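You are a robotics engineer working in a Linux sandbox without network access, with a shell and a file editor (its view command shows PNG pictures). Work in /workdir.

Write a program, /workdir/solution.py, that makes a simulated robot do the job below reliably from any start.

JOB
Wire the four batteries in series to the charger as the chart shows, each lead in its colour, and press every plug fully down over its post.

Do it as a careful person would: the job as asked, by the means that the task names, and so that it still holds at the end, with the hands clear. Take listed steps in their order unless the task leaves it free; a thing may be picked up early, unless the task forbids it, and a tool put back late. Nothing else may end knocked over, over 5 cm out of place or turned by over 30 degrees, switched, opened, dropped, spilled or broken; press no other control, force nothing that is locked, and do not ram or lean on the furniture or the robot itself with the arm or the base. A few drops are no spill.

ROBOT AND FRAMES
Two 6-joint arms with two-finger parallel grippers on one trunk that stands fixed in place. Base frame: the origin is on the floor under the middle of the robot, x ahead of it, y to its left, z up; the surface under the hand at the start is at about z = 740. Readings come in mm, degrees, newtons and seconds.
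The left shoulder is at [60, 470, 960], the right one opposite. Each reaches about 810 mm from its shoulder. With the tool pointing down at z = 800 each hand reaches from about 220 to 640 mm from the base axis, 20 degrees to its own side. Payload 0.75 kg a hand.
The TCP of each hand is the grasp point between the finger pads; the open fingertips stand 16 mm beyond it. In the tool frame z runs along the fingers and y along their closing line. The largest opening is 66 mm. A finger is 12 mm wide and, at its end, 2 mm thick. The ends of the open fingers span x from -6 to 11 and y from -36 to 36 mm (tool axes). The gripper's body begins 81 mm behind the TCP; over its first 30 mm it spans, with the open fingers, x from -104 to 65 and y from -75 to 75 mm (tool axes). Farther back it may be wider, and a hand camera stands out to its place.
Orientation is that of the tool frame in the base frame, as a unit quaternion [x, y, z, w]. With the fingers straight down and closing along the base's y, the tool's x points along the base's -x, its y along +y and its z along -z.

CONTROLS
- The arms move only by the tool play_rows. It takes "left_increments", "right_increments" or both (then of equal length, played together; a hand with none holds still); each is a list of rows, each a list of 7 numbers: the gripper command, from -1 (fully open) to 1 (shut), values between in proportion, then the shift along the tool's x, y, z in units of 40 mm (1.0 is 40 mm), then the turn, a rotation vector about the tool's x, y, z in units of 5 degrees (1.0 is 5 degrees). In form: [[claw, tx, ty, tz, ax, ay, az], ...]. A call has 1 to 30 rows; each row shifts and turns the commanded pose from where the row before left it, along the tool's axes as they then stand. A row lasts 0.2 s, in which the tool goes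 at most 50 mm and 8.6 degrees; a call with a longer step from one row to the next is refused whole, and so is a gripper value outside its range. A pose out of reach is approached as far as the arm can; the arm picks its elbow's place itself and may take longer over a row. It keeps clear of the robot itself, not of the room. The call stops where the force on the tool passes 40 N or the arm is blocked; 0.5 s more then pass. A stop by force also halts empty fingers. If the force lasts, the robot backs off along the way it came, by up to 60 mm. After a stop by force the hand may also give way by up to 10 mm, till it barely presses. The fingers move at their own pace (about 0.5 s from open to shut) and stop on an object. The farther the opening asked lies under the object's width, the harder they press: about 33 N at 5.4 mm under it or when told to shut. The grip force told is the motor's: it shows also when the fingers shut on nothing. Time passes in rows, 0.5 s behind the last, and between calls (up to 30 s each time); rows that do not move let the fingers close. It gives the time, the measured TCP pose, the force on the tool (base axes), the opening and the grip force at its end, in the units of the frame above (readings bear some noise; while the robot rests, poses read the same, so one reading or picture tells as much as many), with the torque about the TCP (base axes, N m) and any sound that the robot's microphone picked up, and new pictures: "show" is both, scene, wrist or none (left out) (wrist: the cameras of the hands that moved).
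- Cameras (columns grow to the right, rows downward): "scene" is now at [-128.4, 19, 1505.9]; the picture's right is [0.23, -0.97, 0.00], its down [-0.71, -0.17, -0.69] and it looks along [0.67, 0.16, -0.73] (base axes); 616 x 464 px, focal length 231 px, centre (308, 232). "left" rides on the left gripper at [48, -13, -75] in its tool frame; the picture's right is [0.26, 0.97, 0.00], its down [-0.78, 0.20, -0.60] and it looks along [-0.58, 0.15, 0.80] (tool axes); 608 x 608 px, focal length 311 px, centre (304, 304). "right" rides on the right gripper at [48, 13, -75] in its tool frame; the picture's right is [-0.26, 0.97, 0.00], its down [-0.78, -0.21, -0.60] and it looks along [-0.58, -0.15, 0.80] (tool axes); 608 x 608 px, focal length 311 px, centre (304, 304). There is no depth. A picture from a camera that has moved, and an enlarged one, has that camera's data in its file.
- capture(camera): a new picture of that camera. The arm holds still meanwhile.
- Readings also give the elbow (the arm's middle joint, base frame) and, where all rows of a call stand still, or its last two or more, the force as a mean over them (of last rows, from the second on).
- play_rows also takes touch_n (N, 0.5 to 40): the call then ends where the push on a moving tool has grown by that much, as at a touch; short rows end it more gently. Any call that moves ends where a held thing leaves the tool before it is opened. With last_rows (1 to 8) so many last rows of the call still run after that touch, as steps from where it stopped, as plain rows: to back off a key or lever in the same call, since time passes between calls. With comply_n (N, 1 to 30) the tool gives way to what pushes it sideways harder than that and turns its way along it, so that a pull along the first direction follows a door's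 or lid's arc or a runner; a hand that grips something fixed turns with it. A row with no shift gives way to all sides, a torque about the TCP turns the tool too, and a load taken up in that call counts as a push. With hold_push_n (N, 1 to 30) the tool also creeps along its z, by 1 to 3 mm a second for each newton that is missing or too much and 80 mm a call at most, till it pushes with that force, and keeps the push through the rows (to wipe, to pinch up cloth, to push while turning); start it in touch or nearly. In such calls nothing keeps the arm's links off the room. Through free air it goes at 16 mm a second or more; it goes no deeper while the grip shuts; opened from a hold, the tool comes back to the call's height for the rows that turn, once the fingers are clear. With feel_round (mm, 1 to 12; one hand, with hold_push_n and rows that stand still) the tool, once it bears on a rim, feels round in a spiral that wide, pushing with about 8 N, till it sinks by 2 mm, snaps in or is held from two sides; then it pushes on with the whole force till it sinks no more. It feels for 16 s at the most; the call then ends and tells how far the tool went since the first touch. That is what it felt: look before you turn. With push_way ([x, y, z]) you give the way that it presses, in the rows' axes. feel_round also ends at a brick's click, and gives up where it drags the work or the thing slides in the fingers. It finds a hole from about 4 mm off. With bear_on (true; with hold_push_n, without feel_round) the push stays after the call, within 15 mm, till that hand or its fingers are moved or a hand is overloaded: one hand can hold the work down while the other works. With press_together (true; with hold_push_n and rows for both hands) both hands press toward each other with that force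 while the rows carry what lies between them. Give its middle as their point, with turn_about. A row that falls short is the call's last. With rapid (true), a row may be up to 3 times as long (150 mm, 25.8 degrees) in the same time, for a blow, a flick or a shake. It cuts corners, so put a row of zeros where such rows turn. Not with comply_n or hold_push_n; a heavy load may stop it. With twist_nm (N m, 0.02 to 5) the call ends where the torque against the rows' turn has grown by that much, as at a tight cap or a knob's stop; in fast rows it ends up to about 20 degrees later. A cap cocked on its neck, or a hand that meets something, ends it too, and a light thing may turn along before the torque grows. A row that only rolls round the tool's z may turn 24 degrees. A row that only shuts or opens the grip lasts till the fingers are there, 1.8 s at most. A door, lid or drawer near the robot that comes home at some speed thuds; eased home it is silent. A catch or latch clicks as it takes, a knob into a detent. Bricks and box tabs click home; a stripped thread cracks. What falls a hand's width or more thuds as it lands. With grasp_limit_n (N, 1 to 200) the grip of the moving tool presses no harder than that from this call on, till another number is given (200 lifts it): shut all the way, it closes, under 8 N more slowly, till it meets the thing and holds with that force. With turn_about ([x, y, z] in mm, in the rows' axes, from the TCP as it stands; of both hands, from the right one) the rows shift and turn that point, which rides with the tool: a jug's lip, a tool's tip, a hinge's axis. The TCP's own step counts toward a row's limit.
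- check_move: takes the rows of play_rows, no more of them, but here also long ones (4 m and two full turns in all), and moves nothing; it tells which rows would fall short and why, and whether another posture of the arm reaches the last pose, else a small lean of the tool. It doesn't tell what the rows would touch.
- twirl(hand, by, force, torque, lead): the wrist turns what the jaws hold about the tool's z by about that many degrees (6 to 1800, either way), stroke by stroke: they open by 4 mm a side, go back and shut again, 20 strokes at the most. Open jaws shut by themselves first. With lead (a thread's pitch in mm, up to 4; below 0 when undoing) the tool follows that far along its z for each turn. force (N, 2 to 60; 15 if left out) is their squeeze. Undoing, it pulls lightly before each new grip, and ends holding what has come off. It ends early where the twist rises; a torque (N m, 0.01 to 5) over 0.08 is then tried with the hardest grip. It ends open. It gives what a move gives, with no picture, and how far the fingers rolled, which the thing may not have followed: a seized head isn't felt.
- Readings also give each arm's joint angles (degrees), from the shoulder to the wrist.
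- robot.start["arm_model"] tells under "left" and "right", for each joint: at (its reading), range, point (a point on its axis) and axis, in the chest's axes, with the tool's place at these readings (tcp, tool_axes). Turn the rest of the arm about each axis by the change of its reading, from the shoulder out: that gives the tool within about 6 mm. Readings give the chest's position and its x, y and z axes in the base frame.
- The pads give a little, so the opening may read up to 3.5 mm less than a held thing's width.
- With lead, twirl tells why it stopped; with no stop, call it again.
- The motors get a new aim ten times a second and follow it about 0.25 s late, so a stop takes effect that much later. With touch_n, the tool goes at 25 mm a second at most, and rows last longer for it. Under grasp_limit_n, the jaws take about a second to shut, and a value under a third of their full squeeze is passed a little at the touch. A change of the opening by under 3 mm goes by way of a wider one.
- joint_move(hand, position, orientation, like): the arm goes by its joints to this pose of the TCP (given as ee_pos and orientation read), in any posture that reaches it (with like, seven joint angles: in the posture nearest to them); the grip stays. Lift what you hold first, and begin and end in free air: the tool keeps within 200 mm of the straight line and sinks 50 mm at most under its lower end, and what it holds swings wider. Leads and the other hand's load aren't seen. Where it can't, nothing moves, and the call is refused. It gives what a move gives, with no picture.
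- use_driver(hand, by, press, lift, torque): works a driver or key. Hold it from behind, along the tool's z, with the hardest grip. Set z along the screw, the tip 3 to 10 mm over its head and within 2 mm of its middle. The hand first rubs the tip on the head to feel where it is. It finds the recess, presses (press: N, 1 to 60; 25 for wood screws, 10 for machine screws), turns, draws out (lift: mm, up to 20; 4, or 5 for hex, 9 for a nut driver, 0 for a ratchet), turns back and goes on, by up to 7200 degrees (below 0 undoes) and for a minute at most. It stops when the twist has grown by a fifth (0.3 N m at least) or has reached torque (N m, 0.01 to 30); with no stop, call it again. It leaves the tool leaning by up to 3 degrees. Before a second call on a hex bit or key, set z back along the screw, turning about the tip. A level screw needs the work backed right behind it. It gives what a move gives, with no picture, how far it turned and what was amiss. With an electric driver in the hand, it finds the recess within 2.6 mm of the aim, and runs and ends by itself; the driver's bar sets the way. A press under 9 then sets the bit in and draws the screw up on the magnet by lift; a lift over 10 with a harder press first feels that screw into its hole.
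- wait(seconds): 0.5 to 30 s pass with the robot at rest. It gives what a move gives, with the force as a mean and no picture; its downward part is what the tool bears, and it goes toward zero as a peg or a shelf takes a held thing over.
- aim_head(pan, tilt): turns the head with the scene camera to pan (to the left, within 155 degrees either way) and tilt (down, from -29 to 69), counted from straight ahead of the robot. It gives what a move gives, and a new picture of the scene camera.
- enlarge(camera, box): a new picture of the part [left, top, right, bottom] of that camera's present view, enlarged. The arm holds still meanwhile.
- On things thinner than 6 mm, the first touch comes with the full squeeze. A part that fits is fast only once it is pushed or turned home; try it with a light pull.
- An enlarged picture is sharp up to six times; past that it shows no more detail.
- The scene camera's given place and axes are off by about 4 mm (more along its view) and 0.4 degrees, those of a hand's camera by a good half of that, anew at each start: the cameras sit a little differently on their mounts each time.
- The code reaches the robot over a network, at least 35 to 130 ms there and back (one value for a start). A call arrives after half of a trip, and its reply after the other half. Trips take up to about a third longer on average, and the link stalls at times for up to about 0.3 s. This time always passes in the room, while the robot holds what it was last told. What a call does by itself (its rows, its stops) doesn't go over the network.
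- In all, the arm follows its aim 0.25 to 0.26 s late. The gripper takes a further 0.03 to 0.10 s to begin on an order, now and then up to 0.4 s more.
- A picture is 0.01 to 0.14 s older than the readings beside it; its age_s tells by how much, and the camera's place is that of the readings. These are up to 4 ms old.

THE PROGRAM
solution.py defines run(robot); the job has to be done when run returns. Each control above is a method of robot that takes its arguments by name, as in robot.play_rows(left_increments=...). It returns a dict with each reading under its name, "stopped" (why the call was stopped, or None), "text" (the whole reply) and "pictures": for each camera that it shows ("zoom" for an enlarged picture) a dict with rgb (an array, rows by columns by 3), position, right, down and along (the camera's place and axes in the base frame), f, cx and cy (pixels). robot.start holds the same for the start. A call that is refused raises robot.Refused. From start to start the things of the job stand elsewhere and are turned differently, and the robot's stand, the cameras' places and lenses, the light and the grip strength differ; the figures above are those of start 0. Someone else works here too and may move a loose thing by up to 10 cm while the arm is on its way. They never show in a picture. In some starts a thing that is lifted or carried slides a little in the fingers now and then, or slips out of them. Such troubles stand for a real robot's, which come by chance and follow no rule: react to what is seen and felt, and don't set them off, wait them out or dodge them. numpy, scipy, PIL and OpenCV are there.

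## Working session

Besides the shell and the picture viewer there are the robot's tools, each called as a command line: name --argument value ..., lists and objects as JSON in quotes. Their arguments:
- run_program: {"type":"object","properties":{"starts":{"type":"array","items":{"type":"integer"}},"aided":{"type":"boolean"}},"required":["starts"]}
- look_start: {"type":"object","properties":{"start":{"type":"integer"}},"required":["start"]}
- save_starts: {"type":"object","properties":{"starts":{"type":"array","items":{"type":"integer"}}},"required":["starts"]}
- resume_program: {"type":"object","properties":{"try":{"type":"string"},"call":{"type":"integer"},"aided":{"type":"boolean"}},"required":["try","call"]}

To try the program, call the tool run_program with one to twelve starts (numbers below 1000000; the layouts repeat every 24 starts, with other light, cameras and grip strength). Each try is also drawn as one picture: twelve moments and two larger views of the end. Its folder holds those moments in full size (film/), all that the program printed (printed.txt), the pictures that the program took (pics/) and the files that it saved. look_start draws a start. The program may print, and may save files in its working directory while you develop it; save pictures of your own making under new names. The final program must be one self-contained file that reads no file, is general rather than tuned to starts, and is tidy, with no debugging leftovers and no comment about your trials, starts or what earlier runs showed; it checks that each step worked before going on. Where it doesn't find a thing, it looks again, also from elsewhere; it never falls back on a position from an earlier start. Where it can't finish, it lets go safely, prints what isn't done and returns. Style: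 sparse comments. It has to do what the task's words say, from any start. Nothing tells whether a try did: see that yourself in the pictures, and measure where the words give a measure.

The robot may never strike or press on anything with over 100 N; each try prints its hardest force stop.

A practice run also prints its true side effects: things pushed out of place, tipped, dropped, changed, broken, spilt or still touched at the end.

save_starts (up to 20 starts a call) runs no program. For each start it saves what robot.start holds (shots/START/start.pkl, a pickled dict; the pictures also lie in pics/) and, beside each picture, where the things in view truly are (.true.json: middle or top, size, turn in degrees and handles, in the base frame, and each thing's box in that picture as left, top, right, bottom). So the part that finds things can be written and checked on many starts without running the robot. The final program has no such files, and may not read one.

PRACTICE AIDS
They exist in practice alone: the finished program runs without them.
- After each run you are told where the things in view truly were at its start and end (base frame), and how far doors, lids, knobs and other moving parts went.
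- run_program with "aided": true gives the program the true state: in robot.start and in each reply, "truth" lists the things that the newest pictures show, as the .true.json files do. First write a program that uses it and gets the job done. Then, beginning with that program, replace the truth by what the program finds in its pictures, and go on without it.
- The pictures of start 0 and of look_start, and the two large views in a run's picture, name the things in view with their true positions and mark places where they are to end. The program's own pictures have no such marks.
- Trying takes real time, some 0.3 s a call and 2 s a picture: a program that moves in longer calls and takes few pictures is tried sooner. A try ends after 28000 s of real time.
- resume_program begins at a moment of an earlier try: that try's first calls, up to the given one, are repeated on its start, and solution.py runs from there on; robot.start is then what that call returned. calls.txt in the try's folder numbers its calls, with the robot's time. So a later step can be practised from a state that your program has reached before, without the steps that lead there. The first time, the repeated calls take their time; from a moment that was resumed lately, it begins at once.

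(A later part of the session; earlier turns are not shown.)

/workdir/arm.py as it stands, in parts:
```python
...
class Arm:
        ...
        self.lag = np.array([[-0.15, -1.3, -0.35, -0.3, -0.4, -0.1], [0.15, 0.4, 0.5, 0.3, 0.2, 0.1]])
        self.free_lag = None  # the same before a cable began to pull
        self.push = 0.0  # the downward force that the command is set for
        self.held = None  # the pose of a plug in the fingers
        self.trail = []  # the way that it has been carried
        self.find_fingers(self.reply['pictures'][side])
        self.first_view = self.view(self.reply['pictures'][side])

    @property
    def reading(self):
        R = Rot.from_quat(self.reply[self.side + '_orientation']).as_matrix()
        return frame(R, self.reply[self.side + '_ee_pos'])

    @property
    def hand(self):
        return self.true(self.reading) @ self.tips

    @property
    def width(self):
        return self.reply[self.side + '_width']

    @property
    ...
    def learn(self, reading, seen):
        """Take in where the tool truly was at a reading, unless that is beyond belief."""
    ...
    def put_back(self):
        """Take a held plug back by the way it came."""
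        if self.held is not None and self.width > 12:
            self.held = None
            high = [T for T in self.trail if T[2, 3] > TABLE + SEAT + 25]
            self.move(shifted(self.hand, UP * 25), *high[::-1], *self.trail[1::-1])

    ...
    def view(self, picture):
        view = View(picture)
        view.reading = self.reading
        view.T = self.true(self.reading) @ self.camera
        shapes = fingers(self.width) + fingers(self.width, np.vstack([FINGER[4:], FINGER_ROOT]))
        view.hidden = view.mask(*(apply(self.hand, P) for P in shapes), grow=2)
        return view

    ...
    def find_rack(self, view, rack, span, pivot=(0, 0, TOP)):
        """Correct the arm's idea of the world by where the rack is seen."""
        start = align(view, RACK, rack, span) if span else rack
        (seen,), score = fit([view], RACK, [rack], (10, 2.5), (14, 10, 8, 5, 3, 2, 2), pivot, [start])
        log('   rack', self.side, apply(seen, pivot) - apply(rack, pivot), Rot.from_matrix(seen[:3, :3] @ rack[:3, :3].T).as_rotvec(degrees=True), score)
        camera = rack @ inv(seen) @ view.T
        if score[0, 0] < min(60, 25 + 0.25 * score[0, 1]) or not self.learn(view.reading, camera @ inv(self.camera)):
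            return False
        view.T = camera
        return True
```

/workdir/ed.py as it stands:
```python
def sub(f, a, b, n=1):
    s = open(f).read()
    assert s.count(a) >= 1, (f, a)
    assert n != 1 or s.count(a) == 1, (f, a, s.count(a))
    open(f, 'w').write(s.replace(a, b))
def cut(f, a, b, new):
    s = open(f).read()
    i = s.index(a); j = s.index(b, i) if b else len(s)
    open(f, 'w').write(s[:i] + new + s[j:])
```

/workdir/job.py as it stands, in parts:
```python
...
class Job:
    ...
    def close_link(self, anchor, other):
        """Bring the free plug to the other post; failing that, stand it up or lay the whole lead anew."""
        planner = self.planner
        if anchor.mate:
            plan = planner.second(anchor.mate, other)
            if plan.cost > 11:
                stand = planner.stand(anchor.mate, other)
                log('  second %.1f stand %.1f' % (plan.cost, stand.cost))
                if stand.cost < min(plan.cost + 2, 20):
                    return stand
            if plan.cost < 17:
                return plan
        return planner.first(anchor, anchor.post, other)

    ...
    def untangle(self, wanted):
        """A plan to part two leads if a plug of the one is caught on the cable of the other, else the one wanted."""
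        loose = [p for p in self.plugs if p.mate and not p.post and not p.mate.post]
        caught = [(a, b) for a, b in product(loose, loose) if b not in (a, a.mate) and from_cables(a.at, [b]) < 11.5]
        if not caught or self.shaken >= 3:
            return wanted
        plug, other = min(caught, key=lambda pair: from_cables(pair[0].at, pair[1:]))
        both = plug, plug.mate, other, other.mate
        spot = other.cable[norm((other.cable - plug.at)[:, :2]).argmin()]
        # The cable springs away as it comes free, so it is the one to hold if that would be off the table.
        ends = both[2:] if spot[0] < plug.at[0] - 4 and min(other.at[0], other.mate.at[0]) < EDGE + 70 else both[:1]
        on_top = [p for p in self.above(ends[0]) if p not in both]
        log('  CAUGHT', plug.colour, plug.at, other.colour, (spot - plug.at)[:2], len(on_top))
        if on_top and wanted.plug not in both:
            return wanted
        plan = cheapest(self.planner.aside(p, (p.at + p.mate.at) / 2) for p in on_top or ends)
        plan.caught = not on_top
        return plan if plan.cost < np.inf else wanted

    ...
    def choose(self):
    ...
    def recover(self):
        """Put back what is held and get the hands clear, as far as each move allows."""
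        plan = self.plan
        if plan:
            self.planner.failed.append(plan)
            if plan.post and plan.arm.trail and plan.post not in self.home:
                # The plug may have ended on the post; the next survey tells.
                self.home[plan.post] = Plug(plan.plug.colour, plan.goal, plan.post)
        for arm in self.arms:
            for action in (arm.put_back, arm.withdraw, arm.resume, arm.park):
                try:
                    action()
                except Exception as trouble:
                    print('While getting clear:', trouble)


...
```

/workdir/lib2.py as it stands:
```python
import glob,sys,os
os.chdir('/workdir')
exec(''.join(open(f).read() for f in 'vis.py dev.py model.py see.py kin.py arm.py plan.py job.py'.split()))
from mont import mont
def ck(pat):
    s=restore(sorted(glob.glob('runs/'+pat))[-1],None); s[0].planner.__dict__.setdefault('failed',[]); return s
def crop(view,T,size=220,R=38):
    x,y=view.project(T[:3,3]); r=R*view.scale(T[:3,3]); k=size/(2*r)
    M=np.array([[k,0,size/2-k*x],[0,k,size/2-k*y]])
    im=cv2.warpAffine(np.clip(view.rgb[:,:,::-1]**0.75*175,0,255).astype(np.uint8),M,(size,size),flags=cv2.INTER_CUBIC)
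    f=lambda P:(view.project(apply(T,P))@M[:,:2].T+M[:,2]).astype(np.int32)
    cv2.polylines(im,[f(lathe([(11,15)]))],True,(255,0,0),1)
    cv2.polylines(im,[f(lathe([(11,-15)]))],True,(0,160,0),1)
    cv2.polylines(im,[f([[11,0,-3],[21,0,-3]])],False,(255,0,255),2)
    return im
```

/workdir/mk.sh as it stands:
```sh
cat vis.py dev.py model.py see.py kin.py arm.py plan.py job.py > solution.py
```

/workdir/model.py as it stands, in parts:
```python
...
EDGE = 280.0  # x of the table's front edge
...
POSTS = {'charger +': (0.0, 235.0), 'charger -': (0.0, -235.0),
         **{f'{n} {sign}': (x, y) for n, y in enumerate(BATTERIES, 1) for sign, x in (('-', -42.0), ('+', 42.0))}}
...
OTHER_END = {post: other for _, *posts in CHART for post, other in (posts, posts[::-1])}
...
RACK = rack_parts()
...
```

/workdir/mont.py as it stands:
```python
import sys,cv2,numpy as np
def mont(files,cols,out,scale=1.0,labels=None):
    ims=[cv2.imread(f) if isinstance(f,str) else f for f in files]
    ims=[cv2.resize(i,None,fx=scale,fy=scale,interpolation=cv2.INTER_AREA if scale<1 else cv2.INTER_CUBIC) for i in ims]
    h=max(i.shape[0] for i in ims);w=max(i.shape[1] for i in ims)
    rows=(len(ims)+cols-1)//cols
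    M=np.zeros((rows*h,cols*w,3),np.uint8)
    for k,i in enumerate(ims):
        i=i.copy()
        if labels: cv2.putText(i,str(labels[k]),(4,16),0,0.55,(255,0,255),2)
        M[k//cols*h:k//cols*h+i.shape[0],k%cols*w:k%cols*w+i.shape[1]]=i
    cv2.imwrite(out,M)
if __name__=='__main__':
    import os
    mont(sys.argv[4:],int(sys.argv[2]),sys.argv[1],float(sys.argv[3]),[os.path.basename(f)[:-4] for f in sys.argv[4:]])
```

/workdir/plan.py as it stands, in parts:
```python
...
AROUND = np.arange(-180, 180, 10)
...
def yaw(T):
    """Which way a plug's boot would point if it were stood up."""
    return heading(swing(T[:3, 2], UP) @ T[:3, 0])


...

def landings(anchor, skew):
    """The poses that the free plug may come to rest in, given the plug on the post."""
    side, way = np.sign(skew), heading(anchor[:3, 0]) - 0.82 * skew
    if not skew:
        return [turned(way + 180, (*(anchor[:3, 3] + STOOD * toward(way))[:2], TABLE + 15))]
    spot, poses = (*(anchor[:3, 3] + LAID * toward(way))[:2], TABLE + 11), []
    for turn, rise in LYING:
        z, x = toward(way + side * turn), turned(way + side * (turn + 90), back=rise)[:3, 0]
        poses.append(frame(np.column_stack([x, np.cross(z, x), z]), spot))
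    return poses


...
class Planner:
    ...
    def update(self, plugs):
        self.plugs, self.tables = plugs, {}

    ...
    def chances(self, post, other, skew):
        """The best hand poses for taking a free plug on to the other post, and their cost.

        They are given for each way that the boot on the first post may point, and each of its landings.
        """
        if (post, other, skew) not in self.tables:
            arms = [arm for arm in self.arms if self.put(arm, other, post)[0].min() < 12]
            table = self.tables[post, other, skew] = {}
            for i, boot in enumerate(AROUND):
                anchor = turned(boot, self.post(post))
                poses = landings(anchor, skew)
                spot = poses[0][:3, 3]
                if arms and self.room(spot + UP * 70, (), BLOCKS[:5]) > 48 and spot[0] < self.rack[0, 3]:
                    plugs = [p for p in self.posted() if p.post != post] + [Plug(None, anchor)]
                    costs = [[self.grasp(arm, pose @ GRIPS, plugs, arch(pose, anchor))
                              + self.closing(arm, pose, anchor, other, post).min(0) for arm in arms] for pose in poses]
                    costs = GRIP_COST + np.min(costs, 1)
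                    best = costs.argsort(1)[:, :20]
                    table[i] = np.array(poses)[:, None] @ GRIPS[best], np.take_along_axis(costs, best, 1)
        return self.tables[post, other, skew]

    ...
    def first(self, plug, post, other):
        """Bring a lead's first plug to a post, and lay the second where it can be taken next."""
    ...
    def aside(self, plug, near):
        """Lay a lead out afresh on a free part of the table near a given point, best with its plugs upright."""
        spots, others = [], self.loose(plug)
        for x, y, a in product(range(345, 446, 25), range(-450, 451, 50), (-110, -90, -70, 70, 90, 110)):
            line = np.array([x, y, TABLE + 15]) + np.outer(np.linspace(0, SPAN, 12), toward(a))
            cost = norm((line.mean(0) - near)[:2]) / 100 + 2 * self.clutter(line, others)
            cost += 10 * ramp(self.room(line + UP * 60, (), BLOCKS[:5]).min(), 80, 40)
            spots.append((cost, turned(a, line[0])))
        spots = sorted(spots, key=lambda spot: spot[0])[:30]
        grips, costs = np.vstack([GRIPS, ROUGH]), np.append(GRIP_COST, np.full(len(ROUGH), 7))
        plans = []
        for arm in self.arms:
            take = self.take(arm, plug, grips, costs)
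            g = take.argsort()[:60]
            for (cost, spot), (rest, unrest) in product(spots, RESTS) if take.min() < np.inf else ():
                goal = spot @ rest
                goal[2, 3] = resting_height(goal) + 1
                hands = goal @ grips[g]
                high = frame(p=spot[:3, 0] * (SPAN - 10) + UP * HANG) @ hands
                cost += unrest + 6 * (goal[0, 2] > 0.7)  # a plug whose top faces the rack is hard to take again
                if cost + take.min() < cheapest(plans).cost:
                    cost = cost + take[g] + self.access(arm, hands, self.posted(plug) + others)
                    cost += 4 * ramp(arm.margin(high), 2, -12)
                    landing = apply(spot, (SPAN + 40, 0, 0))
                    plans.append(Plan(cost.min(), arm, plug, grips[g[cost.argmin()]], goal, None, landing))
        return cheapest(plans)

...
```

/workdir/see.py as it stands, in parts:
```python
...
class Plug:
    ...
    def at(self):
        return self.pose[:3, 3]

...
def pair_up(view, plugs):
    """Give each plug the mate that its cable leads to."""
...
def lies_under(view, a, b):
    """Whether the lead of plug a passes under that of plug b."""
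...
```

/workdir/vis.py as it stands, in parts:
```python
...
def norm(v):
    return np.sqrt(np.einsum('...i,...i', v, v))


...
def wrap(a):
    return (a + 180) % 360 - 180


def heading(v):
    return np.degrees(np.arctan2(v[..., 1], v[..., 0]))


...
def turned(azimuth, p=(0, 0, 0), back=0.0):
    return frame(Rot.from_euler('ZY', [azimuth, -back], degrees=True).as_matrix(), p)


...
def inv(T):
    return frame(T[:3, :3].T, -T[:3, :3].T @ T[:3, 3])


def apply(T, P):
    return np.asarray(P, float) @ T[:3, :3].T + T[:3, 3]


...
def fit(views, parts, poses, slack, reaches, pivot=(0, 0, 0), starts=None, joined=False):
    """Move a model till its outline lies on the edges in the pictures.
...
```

```bash
cd /workdir && python3 - <<'E'
from ed import *
sub('job.py', """        # The cable springs away as it comes free, so it is the one to hold if that would be off the table.
        ends = both[2:] if spot[0] < plug.at[0] - 4 and min(other.at[0], other.mate.at[0]) < EDGE + 70 else both[:1]
""", """        # The cable springs away as it comes free, so it is the one to hold if that would be off the table.
        falls = spot[0] < plug.at[0] - 4 and min(other.at[0], other.mate.at[0]) < EDGE + 70
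        ends = both[2:] if falls and not lies_under(self.bench, other, plug) else both[:1]
""")
sub('job.py', "            if plan.cost < 17:\n", "            if plan.cost < max(17, 14 + 3 * len(planner.laid[anchor.post])):\n")
sub('plan.py', '''def landings(anchor, skew):
    """The poses that the free plug may come to rest in, given the plug on the post."""
    side, way = np.sign(skew), heading(anchor[:3, 0]) - 0.82 * skew
''', '''def landings(anchor, skew, twisted=False):
    """The poses that the free plug may come to rest in, given the plug on the post."""
    side, way = np.sign(-skew if twisted else skew), heading(anchor[:3, 0]) - 0.82 * skew
''')
sub('plan.py', """            for i, boot in enumerate(AROUND):
                anchor = turned(boot, self.post(post))
                poses = landings(anchor, skew)
""", """            # A lead that keeps landing badly may have a twist in it, which tips its plug the other way.
            twisted = len(self.laid[post]) in (2, 4, 6, 8)
            for i, boot in enumerate(AROUND):
                anchor = turned(boot, self.post(post))
                poses = landings(anchor, skew, twisted)
""")
sub('arm.py', """        (seen,), score = fit([view], RACK, [rack], (10, 2.5), (14, 10, 8, 5, 3, 2, 2), pivot, [start])
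""", """        (seen,), ((hits, n),) = fit([view], RACK, [rack], (10, 2.5), (14, 10, 8, 5, 3, 2, 2), pivot, [start])
        score = hits.round(), n  #dev
""")
sub('arm.py', """        if score[0, 0] < min(60, 25 + 0.25 * score[0, 1]) or not self.learn(view.reading, camera @ inv(self.camera)):
""", """        as_expected = norm(apply(seen, pivot) - apply(rack, pivot)) < 1.5
        enough = min(60, (10 if as_expected else 25) + 0.25 * n)
        if hits < enough or not self.learn(view.reading, camera @ inv(self.camera)):
""")
sub('job.py', """            if plan.post and plan.arm.trail and plan.post not in self.home:
                # The plug may have ended on the post; the next survey tells.
                self.home[plan.post] = Plug(plan.plug.colour, plan.goal, plan.post)
""", """            # The plug may end on a post, put back or slipped onto it; the next survey tells.
            for pose, post in product([plan.plug.pose] * plan.arm.holding + [plan.goal], POSTS):
                if plan.arm.trail and norm(pose[:3, 3] - self.planner.post(post)) < 5:
                    self.home.setdefault(post, Plug(plan.plug.colour, pose, post))
""")
sub('arm.py', """    @property
    def force(self):""", """    @property
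    def holding(self):
        return self.held is not None and self.width > 12

    @property
    def force(self):""")
sub('arm.py', """        if self.held is not None and self.width > 12:
            self.held = None""", """        if self.holding:
            self.held = None""")
E
python3 fin.py; cat > t52.py <<'E'
exec(open('lib2.py').read())
def log(*a): pass
def show(tag,p): print(tag,p.arm.side[0],p.plug.colour,p.plug.at.round(),'->',p.post or p.goal[:3,3].round(),'boot %.0f'%yaw(p.goal),'' if p.landing is None else 'lay %.0f'%heading(p.landing-p.goal[:3,3]),'cost %.1f'%p.cost,p.caught,flush=True)
for r in '043_start24 043_start27 043_start293 043_start41 043_start67 048_start71 052_start1001 038_start101 038_start113'.split():
    job=ck(r+'/ck_0006_plan.pkl')[0]; job.shaken=0; pair_up(job.bench,job.plugs); job.planner.update(job.plugs)
    show(r,job.choose())
job=ck('052_start1001/ck_0301_plan.pkl')[0]; pl=job.planner
for i in range(7):
    pl.update(job.plugs); p=pl.first(job.home['1 -'],'1 -','2 +'); show(len(pl.laid['1 -']),p)
    pl.laid['1 -'].append(heading(p.landing-p.goal[:3,3]))
for f,post in (('0063','4 -'),('0136','3 -'),('0203','2 -'),('0391','charger +')):
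    job=ck('052_start1001/ck_%s_plan.pkl'%f)[0]; pl=job.planner
    for i in range(3):
        pl.update(job.plugs); p=pl.first(job.home[post],post,OTHER_END[post]); show(len(pl.laid[post]),p)
        pl.laid[post].append(heading(p.landing-p.goal[:3,3]))
E
python3 t52.py
```

```text
unused ['_', '__init__'] attrs []
undefined []
1866 lines; long: []
043_start24 r black [316. -99. 755.] -> 4 - boot -80 lay -125 cost 4.8 False
043_start27 r yellow [401. -28. 755.] -> [ 345. -350.  756.] boot 90 lay 90 cost 11.2 True
043_start293 r black [ 326. -379.  756.] -> [ 345. -450.  756.] boot 70 lay 70 cost 1.0 True
043_start41 l yellow [347. 264. 755.] -> [395. 400. 756.] boot -90 lay -90 cost 4.5 True
043_start67 l red [324.  91. 755.] -> [345. 450. 756.] boot -70 lay -70 cost 4.5 True
048_start71 r yellow [ 380. -160.  755.] -> [ 420. -400.  756.] boot 90 lay 90 cost 3.4 True
052_start1001 l yellow [359. 261. 755.] -> [420. 400. 756.] boot -90 lay -90 cost 4.6 True
038_start101 r black [ 333. -369.  755.] -> [ 420. -400.  756.] boot 90 lay 90 cost 1.0 True
038_start113 l yellow [360. 258. 755.] -> [420. 150. 756.] boot 90 lay 90 cost 4.6 True
1 l yellow [518. 136. 850.] -> 1 - boot -180 lay -135 cost 8.6 False
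2 l yellow [518. 136. 850.] -> 1 - boot 150 lay 105 cost 4.0 False
3 l yellow [518. 136. 850.] -> 1 - boot 130 lay 85 cost 10.7 False
4 l yellow [518. 136. 850.] -> 1 - boot 160 lay 115 cost 8.6 False
5 l yellow [518. 136. 850.] -> 1 - boot -110 lay -155 cost 11.6 False
6 l yellow [518. 136. 850.] -> 1 - boot 150 lay 105 cost 12.0 False
7 l yellow [518. 136. 850.] -> 1 - boot -170 lay -125 cost 11.9 False
1 r black [ 518. -149.  850.] -> 4 - boot -70 lay -115 cost 9.2 False
2 r black [ 518. -149.  850.] -> 4 - boot -140 lay -95 cost 6.4 False
3 r black [ 518. -149.  850.] -> 4 - boot -70 lay -115 cost 14.2 False
1 r yellow [518. -54. 850.] -> 3 - boot -90 lay -135 cost 14.3 False
2 r yellow [518. -54. 850.] -> 3 - boot -160 lay -115 cost 12.7 False
3 r yellow [518. -54. 850.] -> 3 - boot -160 lay 155 cost 14.8 False
1 l yellow [518.  41. 850.] -> 2 - boot -100 lay -145 cost 12.0 False
2 r yellow [518.  41. 850.] -> 2 - boot -160 lay -115 cost 13.0 False
3 r yellow [518.  41. 850.] -> 2 - boot -120 lay -165 cost 14.3 False
1 l red [560. 228. 850.] -> charger + boot -180 lay -135 cost 6.7 False
2 l red [560. 228. 850.] -> charger + boot 140 lay 95 cost 5.6 False
3 l red [560. 228. 850.] -> charger + boot -130 lay -175 cost 7.8 False
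```

```bash
cd /workdir && python3 - <<'E'
from ed import *
sub('plan.py', """            spots.append((cost, turned(a, line[0])))
""", """            spots.append((cost + abs(wrap(a - yaw(plug.pose))) / 180, turned(a, line[0])))
""")
E
sed -i '/^job=ck(.052_start1001.ck_0301/,$d' t52.py && python3 t52.py && sh mk.sh
```

```text
043_start24 r black [316. -99. 755.] -> 4 - boot -80 lay -125 cost 4.8 False
043_start27 r yellow [401. -28. 755.] -> [ 345. -350.  756.] boot 90 lay 90 cost 12.2 True
043_start293 r black [ 326. -379.  756.] -> [ 345. -450.  756.] boot 70 lay 70 cost 1.1 True
043_start41 l yellow [347. 264. 755.] -> [395. 400. 756.] boot -90 lay -90 cost 4.5 True
043_start67 l red [324.  91. 755.] -> [420. 250. 756.] boot 110 lay 110 cost 4.8 True
048_start71 r yellow [ 380. -160.  755.] -> [ 420. -150.  756.] boot -90 lay -90 cost 3.6 True
052_start1001 l yellow [359. 261. 755.] -> [420. 400. 756.] boot -90 lay -90 cost 4.6 True
038_start101 r black [ 333. -369.  755.] -> [ 420. -400.  756.] boot 90 lay 90 cost 1.0 True
038_start113 l yellow [360. 258. 755.] -> [420. 400. 756.] boot -90 lay -90 cost 4.6 True
```

run_program --starts '[1001,1025,1007,1008,1011,1013]'

```text
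start 1001: the program ran to its end; ended at 804 s after 408 calls; force stops 0; side effects: none; picture: runs/053_start1001/film.png
truly, at the start (base frame, mm): red lead middle [362.0, 203.0, 746.0]; red plug middle [335.0, 305.0, 755.0], turned -78.0 degrees; red plug middle [380.0, 99.0, 755.0], turned 102.0 degrees; yellow lead middle [336.0, 151.0, 746.0]; yellow plug middle [355.0, 255.0, 755.0], turned -98.0 degrees; yellow plug middle [326.0, 45.0, 755.0], turned 82.0 degrees; yellow lead middle [433.0, -16.0, 746.0]; yellow plug middle [433.0, 89.0, 755.0], turned -92.0 degrees; yellow plug middle [425.0, -122.0, 755.0], turned 88.0 degrees; yellow lead middle [358.0, -154.0, 746.0]; yellow plug middle [334.0, -51.0, 755.0], turned -74.0 degrees; yellow plug middle [392.0, -254.0, 755.0], turned 106.0 degrees; black lead middle [453.0, -343.0, 746.0]; black plug middle [444.0, -238.0, 755.0], turned -88.0 degrees; black plug middle [453.0, -449.0, 755.0], turned 92.0 degrees
truly, at the end (base frame, mm): red lead middle [522.0, 177.0, 840.0]; red plug middle [593.0, 135.0, 850.0], turned 153.0 degrees; red plug middle [551.0, 225.0, 850.0], turned 178.0 degrees; yellow lead middle [505.0, 75.0, 841.0]; yellow plug middle [509.0, 132.0, 850.0], turned -173.0 degrees; yellow plug middle [593.0, 38.0, 850.0], turned 171.0 degrees; yellow lead middle [542.0, -15.0, 845.0]; yellow plug middle [512.0, 33.0, 850.0], turned -106.0 degrees; yellow plug middle [593.0, -56.0, 850.0], turned 157.0 degrees; yellow lead middle [517.0, -145.0, 845.0]; yellow plug middle [512.0, -62.0, 850.0], turned -102.0 degrees; yellow plug middle [593.0, -154.0, 850.0], turned -158.0 degrees; black lead middle [533.0, -203.0, 820.0]; black plug middle [552.0, -242.0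, 850.0], turned 141.0 degrees; black plug middle [515.0, -157.0, 850.0], turned -70.0 degrees
Starting the step anew: the red plug does not go onto 1 +
All plugs are down on their posts.

start 1025: the program ran to its end; ended at 662 s after 348 calls; force stops 0; side effects: none; picture: runs/053_start1025/film.png
truly, at the start (base frame, mm): red lead middle [362.0, 203.0, 746.0]; red plug middle [335.0, 305.0, 755.0], turned -78.0 degrees; red plug middle [380.0, 99.0, 755.0], turned 102.0 degrees; yellow lead middle [336.0, 151.0, 746.0]; yellow plug middle [355.0, 255.0, 755.0], turned -98.0 degrees; yellow plug middle [326.0, 45.0, 755.0], turned 82.0 degrees; yellow lead middle [433.0, -16.0, 746.0]; yellow plug middle [433.0, 89.0, 755.0], turned -92.0 degrees; yellow plug middle [425.0, -122.0, 755.0], turned 88.0 degrees; yellow lead middle [358.0, -154.0, 746.0]; yellow plug middle [334.0, -51.0, 755.0], turned -74.0 degrees; yellow plug middle [392.0, -254.0, 755.0], turned 106.0 degrees; black lead middle [453.0, -343.0, 746.0]; black plug middle [444.0, -238.0, 755.0], turned -88.0 degrees; black plug middle [453.0, -449.0, 755.0], turned 92.0 degrees
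truly, at the end (base frame, mm): red lead middle [522.0, 168.0, 840.0]; red plug middle [593.0, 132.0, 850.0], turned -168.0 degrees; red plug middle [551.0, 225.0, 850.0], turned 178.0 degrees; yellow lead middle [504.0, 74.0, 845.0]; yellow plug middle [509.0, 132.0, 850.0], turned -172.0 degrees; yellow plug middle [593.0, 38.0, 850.0], turned 175.0 degrees; yellow lead middle [540.0, -16.0, 845.0]; yellow plug middle [512.0, 33.0, 850.0], turned -105.0 degrees; yellow plug middle [593.0, -56.0, 850.0], turned 156.0 degrees; yellow lead middle [530.0, -142.0, 851.0]; yellow plug middle [593.0, -155.0, 850.0], turned -141.0 degrees; yellow plug middle [512.0, -62.0, 850.0], turned -103.0 degrees; black lead middle [543.0, -214.0, 842.0]; black plug middle [552.0, -241.0, 850.0], turned 127.0 degrees; black plug middle [515.0, -157.0, 850.0], turned -70.0 degrees
All plugs are down on their posts.

start 1007: the program ran to its end; ended at 800 s after 397 calls; force stops 0; side effects: none; picture: runs/053_start1007/film.png
truly, at the start (base frame, mm): red lead middle [440.0, 292.0, 746.0]; red plug middle [454.0, 397.0, 755.0], turned -100.0 degrees; red plug middle [416.0, 190.0, 755.0], turned 80.0 degrees; yellow lead middle [423.0, 225.0, 746.0]; yellow plug middle [484.0, 311.0, 755.0], turned -123.0 degrees; yellow plug middle [369.0, 134.0, 755.0], turned 57.0 degrees; yellow lead middle [441.0, 25.0, 746.0]; yellow plug middle [445.0, 131.0, 755.0], turned -95.0 degrees; yellow plug middle [428.0, -80.0, 755.0], turned 86.0 degrees; yellow lead middle [428.0, -257.0, 746.0]; yellow plug middle [379.0, -164.0, 755.0], turned -60.0 degrees; yellow plug middle [487.0, -345.0, 755.0], turned 121.0 degrees; black lead middle [373.0, -208.0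, 746.0]; black plug middle [385.0, -104.0, 755.0], turned -99.0 degrees; black plug middle [352.0, -312.0, 755.0], turned 81.0 degrees
truly, at the end (base frame, mm): red lead middle [521.0, 183.0, 839.0]; red plug middle [593.0, 135.0, 850.0], turned 147.0 degrees; red plug middle [551.0, 225.0, 850.0], turned 177.0 degrees; yellow lead middle [505.0, 74.0, 842.0]; yellow plug middle [509.0, 132.0, 850.0], turned -172.0 degrees; yellow plug middle [593.0, 38.0, 850.0], turned 172.0 degrees; yellow lead middle [536.0, -41.0, 858.0]; yellow plug middle [512.0, 33.0, 850.0], turned -98.0 degrees; yellow plug middle [593.0, -60.0, 850.0], turned -152.0 degrees; yellow lead middle [532.0, -127.0, 853.0]; yellow plug middle [512.0, -62.0, 850.0], turned -102.0 degrees; yellow plug middle [593.0, -153.0, 850.0], turned -174.0 degrees; black lead middle [542.0, -213.0, 843.0]; black plug middle [552.0, -242.0, 850.0], turned 139.0 degrees; black plug middle [515.0, -156.0, 850.0], turned -61.0 degrees
Starting the step anew: the left arm stopped: stopped in row 9 (left hand): the held thing left the tool; the commanded pose is now the measured one
All plugs are down on their posts.

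start 1008: the program ran to its end; ended at 1759 s after 751 calls; force stops 0; side effects: none; picture: runs/053_start1008/film.png
truly, at the start (base frame, mm): red lead middle [422.0, 259.0, 746.0]; red plug middle [407.0, 364.0, 755.0], turned -85.0 degrees; red plug middle [426.0, 154.0, 755.0], turned 95.0 degrees; yellow lead middle [364.0, 142.0, 746.0]; yellow plug middle [381.0, 246.0, 755.0], turned -97.0 degrees; yellow plug middle [354.0, 37.0, 755.0], turned 82.0 degrees; yellow lead middle [409.0, -6.0, 746.0]; yellow plug middle [405.0, 99.0, 755.0], turned -90.0 degrees; yellow plug middle [405.0, -112.0, 755.0], turned 88.0 degrees; yellow lead middle [362.0, -153.0, 746.0]; yellow plug middle [402.0, -55.0, 755.0], turned -110.0 degrees; yellow plug middle [333.0, -254.0, 755.0], turned 70.0 degrees; black lead middle [372.0, -203.0, 746.0]; black plug middle [327.0, -107.0, 755.0], turned -67.0 degrees; black plug middle [408.0, -302.0, 755.0], turned 113.0 degrees
truly, at the end (base frame, mm): red lead middle [530.0, 166.0, 839.0]; red plug middle [551.0, 225.0, 850.0], turned 176.0 degrees; red plug middle [593.0, 130.0, 850.0], turned -150.0 degrees; yellow lead middle [527.0, -21.0, 845.0]; yellow plug middle [511.0, 33.0, 850.0], turned -114.0 degrees; yellow plug middle [593.0, -56.0, 850.0], turned 164.0 degrees; yellow lead middle [530.0, 117.0, 843.0]; yellow plug middle [594.0, 41.0, 850.0], turned 130.0 degrees; yellow plug middle [509.0, 135.0, 850.0], turned 145.0 degrees; yellow lead middle [525.0, -148.0, 855.0]; yellow plug middle [512.0, -62.0, 850.0], turned -98.0 degrees; yellow plug middle [594.0, -155.0, 850.0], turned -139.0 degrees; black lead middle [539.0, -214.0, 837.0]; black plug middle [513.0, -157.0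, 850.0], turned -85.0 degrees; black plug middle [551.0, -244.0, 850.0], turned 166.0 degrees
Starting the step anew: the fingers missed the yellow plug
Starting the step anew: the fingers missed the yellow plug
Starting the step anew: the red plug does not go onto charger +
All plugs are down on their posts.

start 1011: the program ran to its end; ended at 1211 s after 549 calls; force stops 0; side effects: none; picture: runs/053_start1011/film.png
truly, at the start (base frame, mm): red lead middle [477.0, 270.0, 746.0]; red plug middle [520.0, 367.0, 755.0], turned -117.0 degrees; red plug middle [426.0, 178.0, 755.0], turned 63.0 degrees; yellow lead middle [313.0, 43.0, 746.0]; yellow plug middle [312.0, 149.0, 755.0], turned -87.0 degrees; yellow plug middle [322.0, -62.0, 755.0], turned 93.0 degrees; yellow lead middle [401.0, -15.0, 746.0]; yellow plug middle [378.0, 88.0, 755.0], turned -79.0 degrees; yellow plug middle [414.0, -120.0, 755.0], turned 99.0 degrees; yellow lead middle [389.0, -135.0, 746.0]; yellow plug middle [398.0, -30.0, 755.0], turned -90.0 degrees; yellow plug middle [389.0, -240.0, 755.0], turned 87.0 degrees; black lead middle [404.0, -279.0, 746.0]; black plug middle [409.0, -174.0, 755.0], turned -95.0 degrees; black plug middle [389.0, -384.0, 755.0], turned 85.0 degrees
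truly, at the end (base frame, mm): red lead middle [522.0, 179.0, 840.0]; red plug middle [551.0, 226.0, 850.0], turned 161.0 degrees; red plug middle [593.0, 132.0, 850.0], turned -176.0 degrees; yellow lead middle [539.0, -17.0, 852.0]; yellow plug middle [512.0, 33.0, 850.0], turned -105.0 degrees; yellow plug middle [593.0, -57.0, 850.0], turned 169.0 degrees; yellow lead middle [515.0, -134.0, 854.0]; yellow plug middle [512.0, -62.0, 850.0], turned -102.0 degrees; yellow plug middle [593.0, -152.0, 850.0], turned 174.0 degrees; yellow lead middle [510.0, 69.0, 841.0]; yellow plug middle [509.0, 132.0, 850.0], turned -174.0 degrees; yellow plug middle [593.0, 36.0, 850.0], turned -157.0 degrees; black lead middle [502.0, -235.0, 828.0]; black plug middle [553.0, -249.0, 850.0], turned -118.0 degrees; black plug middle [510.0, -156.0, 850.0], turned -132.0 degrees
All plugs are down on their posts.

start 1013: the program ran to its end; ended at 772 s after 410 calls; force stops 0; side effects: none; picture: runs/053_start1013/film.png
truly, at the start (base frame, mm): red lead middle [447.0, 306.0, 746.0]; red plug middle [472.0, 408.0, 755.0], turned -107.0 degrees; red plug middle [411.0, 206.0, 755.0], turned 73.0 degrees; yellow lead middle [358.0, 156.0, 746.0]; yellow plug middle [339.0, 259.0, 755.0], turned -77.0 degrees; yellow plug middle [386.0, 54.0, 755.0], turned 103.0 degrees; yellow lead middle [409.0, 33.0, 746.0]; yellow plug middle [382.0, 135.0, 755.0], turned -78.0 degrees; yellow plug middle [428.0, -71.0, 755.0], turned 103.0 degrees; yellow lead middle [358.0, -176.0, 746.0]; yellow plug middle [384.0, -73.0, 755.0], turned -102.0 degrees; yellow plug middle [342.0, -280.0, 755.0], turned 79.0 degrees; black lead middle [331.0, -266.0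, 745.0]; black plug middle [322.0, -161.0, 755.0], turned -89.0 degrees; black plug middle [330.0, -371.0, 755.0], turned 93.0 degrees
truly, at the end (base frame, mm): red lead middle [519.0, 172.0, 845.0]; red plug middle [551.0, 225.0, 850.0], turned 178.0 degrees; red plug middle [593.0, 132.0, 850.0], turned -178.0 degrees; yellow lead middle [520.0, 4.0, 840.0]; yellow plug middle [593.0, -55.0, 850.0], turned 145.0 degrees; yellow plug middle [508.0, 37.0, 850.0], turned -171.0 degrees; yellow lead middle [545.0, -122.0, 843.0]; yellow plug middle [513.0, -62.0, 850.0], turned -87.0 degrees; yellow plug middle [593.0, -151.0, 850.0], turned 163.0 degrees; yellow lead middle [504.0, 73.0, 842.0]; yellow plug middle [509.0, 132.0, 850.0], turned -168.0 degrees; yellow plug middle [592.0, 38.0, 850.0], turned 180.0 degrees; black lead middle [525.0, -219.0, 833.0]; black plug middle [552.0, -242.0, 850.0], turned 140.0 degrees; black plug middle [514.0, -157.0, 850.0], turned -80.0 degrees
All plugs are down on their posts.
```

```bash
cd /workdir && python3 fin.py >/dev/null; cp solution.py final_b.py; cat > ends.py <<'E'
import sys,glob,cv2,numpy as np
from mont import mont
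ds=sorted(glob.glob('runs/'+sys.argv[1]+'*'))
ims=[np.hstack([cv2.imread(f) for f in sorted(glob.glob(d+'/pics/*_zoom.png'),key=lambda f:int(f.split('/')[-1].split('_')[0]))[-3:]])[20:250,560:1300] for d in ds]
mont(ims,2,'viz/b.png',1.0,[d[5:] for d in ds])
E
python3 ends.py 053; cat > brief.sh <<'E'
grep " survey\|PLAN\|RETRY\|CAUGHT\|second\|FREE\|IMPASS\|search" runs/$1/log.txt | sed 's/  */ /g;s/\[ /[/g;s/ \]/]/g' | sed -E 's/(grip az [-0-9]+ tilt [-0-9]+).*/\1/; s/\]0\.[0-9]+\//]/g; s/\.[0-9]? / /g; s/share.*//' | cut -c1-190
E
sh brief.sh 053_start1008
```

```text
 6 survey r[397 367]4~0 r[417 148]3~0 y[344 31]2~0 y[395 -117]2~0 y[322 -259]2~0 y[372 249]2~0 y[395 103]2~0 y[394 -51]2~0 b[316 -104]2~0 b[400 -306]3~0.8
 6 CAUGHT yellow [393 -51 755.4] yellow [3 1.7] 2
 6 PLAN right black p[315 -104 755.3] tilt 2 boot -68/1 -> 4 - boot -80 lay -125 cost 4 grip az 180 tilt 30
 37 survey r[397 367]4~0 r[417 148]3~0 y[344 31]1~0 y[322 -259]2~0 y[395 -117]2~0 y[372 249]2~0 y[395 103]3~0 y[393 -51]3~0 b[435 -296]90~0.9
 37 FREE 4 - D 158 az -116 p[434 -295 751.] tilt 90 boot 25/35 top rel 51 
 37 PLAN right black p[434 -295 751.] tilt 90 boot 25/35 -> charger - boot 170 cost 5 grip az -120 tilt 50
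 71 survey r[397 367]4~0 r[417 148]3~0 y[344 31]1~0 y[322 -259]2~0 y[395 -117]2~0 y[395 103]3~0 y[372 249]2~0 y[393 -51]3~0.9
 71 CAUGHT yellow [393 -51 755.5] yellow [4 -1.3] 0
 71 PLAN right yellow p[393 -51 755.5] tilt 3 boot -108/-0 -> [345 -150 756.] boot -90 lay -90 cost 4 grip az 90 tilt 30
 90 survey r[397 367]4~0 r[417 148]3~0 y[344 31]1~0 y[346 -148]10~0 y[372 249]2~0 y[410 86]90~0 y[417 -127]90~0 y[320 -367]90~0.9
 90 PLAN right yellow p[346 -148 756.7] tilt 10 boot -91/7 -> 3 - boot -100 lay -145 cost 5 grip az -160 tilt 30
 123 survey r[397 367]4~0 r[417 148]3~0 y[344 31]1~0 y[372 249]2~0 y[417 -127]90~0 y[410 86]90~0 y[390 -168]90~1.0
 123 FREE 3 - D 159 az -136 p[389 -168 751.] tilt 90 boot -24/-4 top rel 23 
 123 PLAN right yellow p[389 -168 751.] tilt 90 boot -24/-4 -> 4 + boot -170 cost 5 grip az -90 tilt 50
 156 survey r[397 367]4~0 r[417 148]3~0 y[344 31]1~0 y[372 249]2~0 y[417 -127]90~0 y[410 86]90~0.9
 156 PLAN left yellow p[372 249 755.4] tilt 2 boot -95/-1 -> 2 - boot -110 lay -155 cost 13 grip az 10 tilt 35
 189 survey r[397 367]4~0 r[417 148]3~0 y[410 85]90~0 y[417 -127]90~0 y[367 -58]90~1.0
 189 FREE 2 - D 167 az -145 p[366 -57 751.] tilt 90 boot -30/20 top rel 25 
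 189 second 16 stand 17.6
 189 PLAN right yellow p[366 -57 751.] tilt 90 boot -30/20 -> [372 -74 759.1] boot 60 cost 17 grip az -120 tilt 65
 207 survey r[397 367]4~0 r[417 148]3~0 y[366 -70]2~1 y[410 85]90~0 y[417 -127]90~0.9
 207 FREE 2 - D 175 az -142 p[365 -69 755.5] tilt 2 boot 45/2 top rel -24 
 207 PLAN right yellow p[365 -69 755.5] tilt 2 boot 45/2 -> 3 + boot 160 cost 3 grip az -100 tilt 35
 243 survey r[397 367]3~0 r[417 148]3~0 y[417 -127]90~0 y[410 86]90~0.9
 243 PLAN left yellow p[410 85 751.] tilt 90 boot -87/-3 -> [345 50 752.] boot 90 lay 90 cost 12 grip az -90 tilt 75
 247 RETRY the fingers missed the yellow plug
 253 survey r[397 367]4~0 r[417 148]3~0 y[417 -126]90~0 y[410 88]90~0.9
 253 PLAN left yellow p[409 87 751.] tilt 90 boot -90/-0 -> [345 100 752.] boot 90 lay 90 cost 13 grip az 90 tilt -75
 270 survey r[397 367]4~0 r[417 148]3~0 y[346 100]90~0 y[351 319]90~0.9
 270 PLAN left yellow p[350 318 751.] tilt 90 boot -92/-12 -> [345 200 752.] boot -90 lay -90 cost 11 grip az -170 tilt 0
 287 survey r[397 367]4~0 r[417 148]3~0 y[345 200]90~0 y[351 -19]90~0.9
 287 PLAN left yellow p[345 199 751.] tilt 90 boot -89/1 -> [345 250 759.4] boot -86 lay -90 cost 10 grip az 90 tilt -50
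 303 survey r[397 367]4~0 r[417 148]3~0 y[330 243]90~0 y[326 37]90~0.9
 303 PLAN right yellow p[326 36 751.] tilt 90 boot 85/5 -> [395 50 758.9] boot -90 lay -90 cost 11 grip az -90 tilt -60
 320 survey r[397 367]4~0 r[417 148]3~0 y[404 -163]90~0 y[406 43]90~0.9
 320 PLAN left yellow p[406 42 751.] tilt 90 boot -87/7 -> [345 100 752.] boot 90 lay 90 cost 13 grip az 90 tilt -75
 325 RETRY the fingers missed the yellow plug
 332 survey r[397 367]4~0 r[417 148]3~0 y[404 -163]90~0 y[407 45]90~0.9
 332 PLAN left yellow p[406 45 751.] tilt 90 boot -86/6 -> [345 0 752.] boot 90 lay 90 cost 13 grip az -0 tilt 0
 349 survey r[397 367]4~0 r[417 148]3~0 y[346 -1]90~0 y[350 211]90~0.9
 349 PLAN right yellow p[346 -0 751.] tilt 90 boot 97/23 -> [370 100 758.9] boot -90 lay -90 cost 10 grip az -70 tilt -50
 366 survey r[397 367]4~0 r[417 148]3~0 y[376 94]90~0 y[387 -113]90~0.9
 366 PLAN left yellow p[376 94 751.] tilt 90 boot -85/15 -> [345 0 752.] boot 90 lay 90 cost 12 grip az -160 tilt 0
 383 survey r[397 367]4~0 r[417 148]3~0 y[345 3]90~0 y[349 213]90~0.9
 383 PLAN right yellow p[345 3 751.] tilt 90 boot 97/23 -> [370 100 758.9] boot -90 lay -90 cost 10 grip az -70 tilt -50
 400 survey r[397 367]4~0 r[417 148]3~0 y[382 93]90~0 y[390 -111]90~0.9
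 400 PLAN left yellow p[381 92 751.] tilt 90 boot -86/36 -> [345 0 752.] boot 90 lay 90 cost 12 grip az -160 tilt 0
 417 survey r[397 367]4~0 r[417 148]3~0 y[346 1]90~0 y[351 211]90~0.9
 417 PLAN right yellow p[346 1 751.] tilt 90 boot 98/18 -> [395 50 758.9] boot -90 lay -90 cost 10 grip az -75 tilt -60
 434 survey r[397 367]4~0 r[417 148]3~0 y[410 48]90~0 y[407 -159]90~0.9
 434 PLAN left yellow p[409 47 751.] tilt 90 boot -85/35 -> [345 0 752.] boot 90 lay 90 cost 13 grip az 180 tilt 0
 451 survey r[397 367]4~0 r[417 148]3~0 y[346 7]90~0 y[351 215]90~0.9
 451 PLAN right yellow p[346 6 751.] tilt 90 boot 99/9 -> [395 50 758.9] boot -90 lay -90 cost 11 grip az -75 tilt -60
 468 survey r[397 367]4~0 r[417 148]3~0 y[406 46]90~0 y[411 -160]90~0.9
 468 PLAN left yellow p[405 45 751.] tilt 90 boot -85/35 -> [345 0 752.] boot 90 lay 90 cost 12 grip az 180 tilt 0
 486 survey r[397 367]4~0 r[417 148]3~0 y[346 2]90~0 y[353 215]90~0.7
 486 PLAN right yellow p[345 2 751.] tilt 90 boot 96/4 -> [395 50 758.9] boot -90 lay -90 cost 11 grip az -90 tilt -60
 503 survey r[397 367]4~0 r[417 148]3~0 y[404 43]90~0 y[405 -162]90~0.9
 503 PLAN left yellow p[403 43 751.] tilt 90 boot -85/15 -> [345 0 752.] boot 90 lay 90 cost 12 grip az -0 tilt 0
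 521 survey r[397 367]3~0 r[417 148]3~0 y[354 213]90~0 y[347 -1]90~0.9
 521 PLAN right yellow p[346 -1 751.] tilt 90 boot 97/3 -> [395 50 758.9] boot -90 lay -90 cost 11 grip az -90 tilt -60
 539 survey r[397 367]4~0 r[417 148]3~0 y[405 46]90~0 y[409 -163]90~0.9
 539 PLAN left yellow p[405 46 751.] tilt 90 boot -86/16 -> [345 0 752.] boot 90 lay 90 cost 13 grip az -0 tilt 0
 556 survey r[397 367]4~0 r[417 148]3~0 y[362 211]90~0 y[348 -2]90~0.9
 556 PLAN left yellow p[361 210 751.] tilt 90 boot -115/15 -> 1 - boot 130 lay 85 cost 20 grip az -110 tilt 60
 594 survey r[397 367]4~0 r[417 148]3~0 y[493 282]90~1.0
 594 FREE 1 - D 151 az 94 p[492 282 751.] tilt 90 boot -153/36 top rel 22 
 594 PLAN left yellow p[492 282 751.] tilt 90 boot -153/36 -> 2 + boot 120 cost 6 grip az -130 tilt 50
 630 survey r[397 367]4~0 r[417 148]3~0.9
 630 PLAN left red p[397 366 755.7] tilt 4 boot -81/-1 -> charger + boot -180 lay -135 cost 6 grip az 160 tilt 25
 665 RETRY the red plug does not go onto charger +
 674 survey r[431 192]90~0 r[417 380]90~0.9
 674 PLAN left red p[417 380 751.] tilt 90 boot -23/13 -> charger + boot -180 lay -135 cost 10 grip az 100 tilt 50
 719 survey r[424 115]90~1.0
 719 FREE charger + D 164 az -138 p[424 115 751.] tilt 90 boot 82/72 top rel -49 
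 719 PLAN left red p[424 115 751.] tilt 90 boot 82/72 -> 1 + boot -160 cost 4 grip az 160 tilt 50
 751 survey
```

View /workdir/viz/b.png

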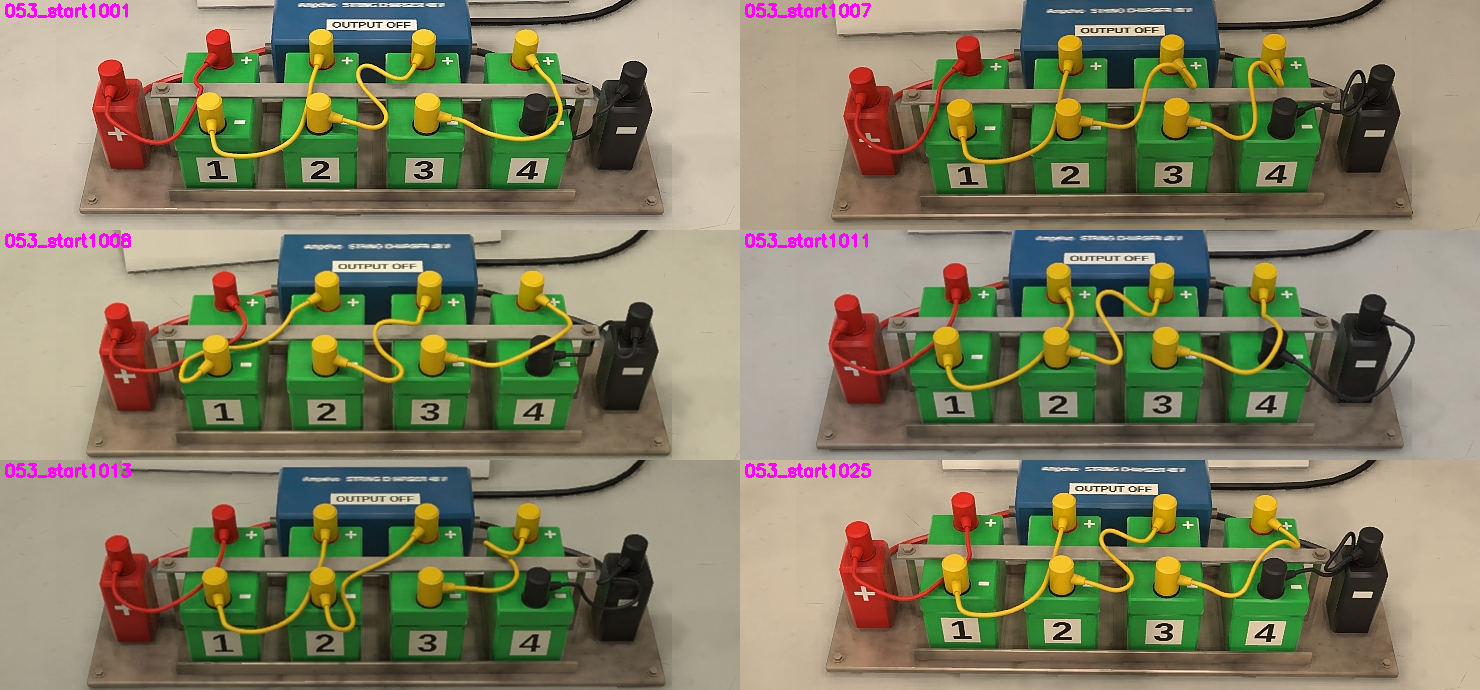

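```bash
cd /workdir; ls; wc -l *.py | tail -100 | grep -E "solution|vis.py|model.py|see.py|kin.py|arm.py|plan.py|job.py"
```

```text
a.txt
arm.py
arm_v1.py
arm_v2.py
arm_v4.py
arm_v5.py
arm_v6.py
arm_v7.py
b.txt
ba.pkl
ba.py
ba2.py
ba3.pkl
ba3.py
base.py
brief.sh
d1.txt
d2.txt
dbg.py
dev.py
dry.txt
ed.py
ends.py
exp.py
exp2.py
exp3.py
expA.py
expB.py
expC.py
expD.py
expE.py
expF.py
expG.py
expH.py
expI.py
exp_042.py
fin.py
final_a.py
final_b.py
final_try.py
job.py
job_v1.py
job_v2.py
job_v3.py
job_v4.py
job_v5.py
job_v6.py
job_v7.py
kin.py
last.py
lay.py
lg.sh
lib.py
lib2.py
log.txt
mk.sh
model.py
mont.py
ok_033.py
ok_034.py
ok_036.py
ok_038.py
ok_043.py
ok_048.py
pics
pk.py
plan.py
plan_v1.py
plan_v2.py
plan_v3.py
plan_v4.py
plan_v5.py
plan_v6.py
plan_v7.py
probe.py
runs
see.py
see_v2.py
see_v3.py
see_v4.py
see_v5.py
see_v6.py
see_v7.py
shots
sm.sh
solution.py
st.py
start0
survey.py
sv.py
t1.py
t10.py
t11.py
t12.py
t13.py
t14.py
t15.py
t16.py
t17.py
t18.py
t19.py
t2.py
t20.py
t21.py
t22.py
t23.py
t24.py
t25.py
t26.py
t27.py
t28.py
t3.py
t30.py
t31.py
t32.py
t33.py
t34.py
t35.py
t36.py
t37.py
t38.py
t39.py
t4.py
t40.py
t41.py
t42.py
t43.py
t44.py
t45.py
t46.py
t47.py
t5.py
t50.py
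t51.py
t52.py
t6.py
t7.py
t8.py
t9.py
u.py
vis.py
viz
    474 job.py
     53 kin.py
     65 model.py
    424 plan.py
    288 see.py
   1865 solution.py
    290 vis.py
```

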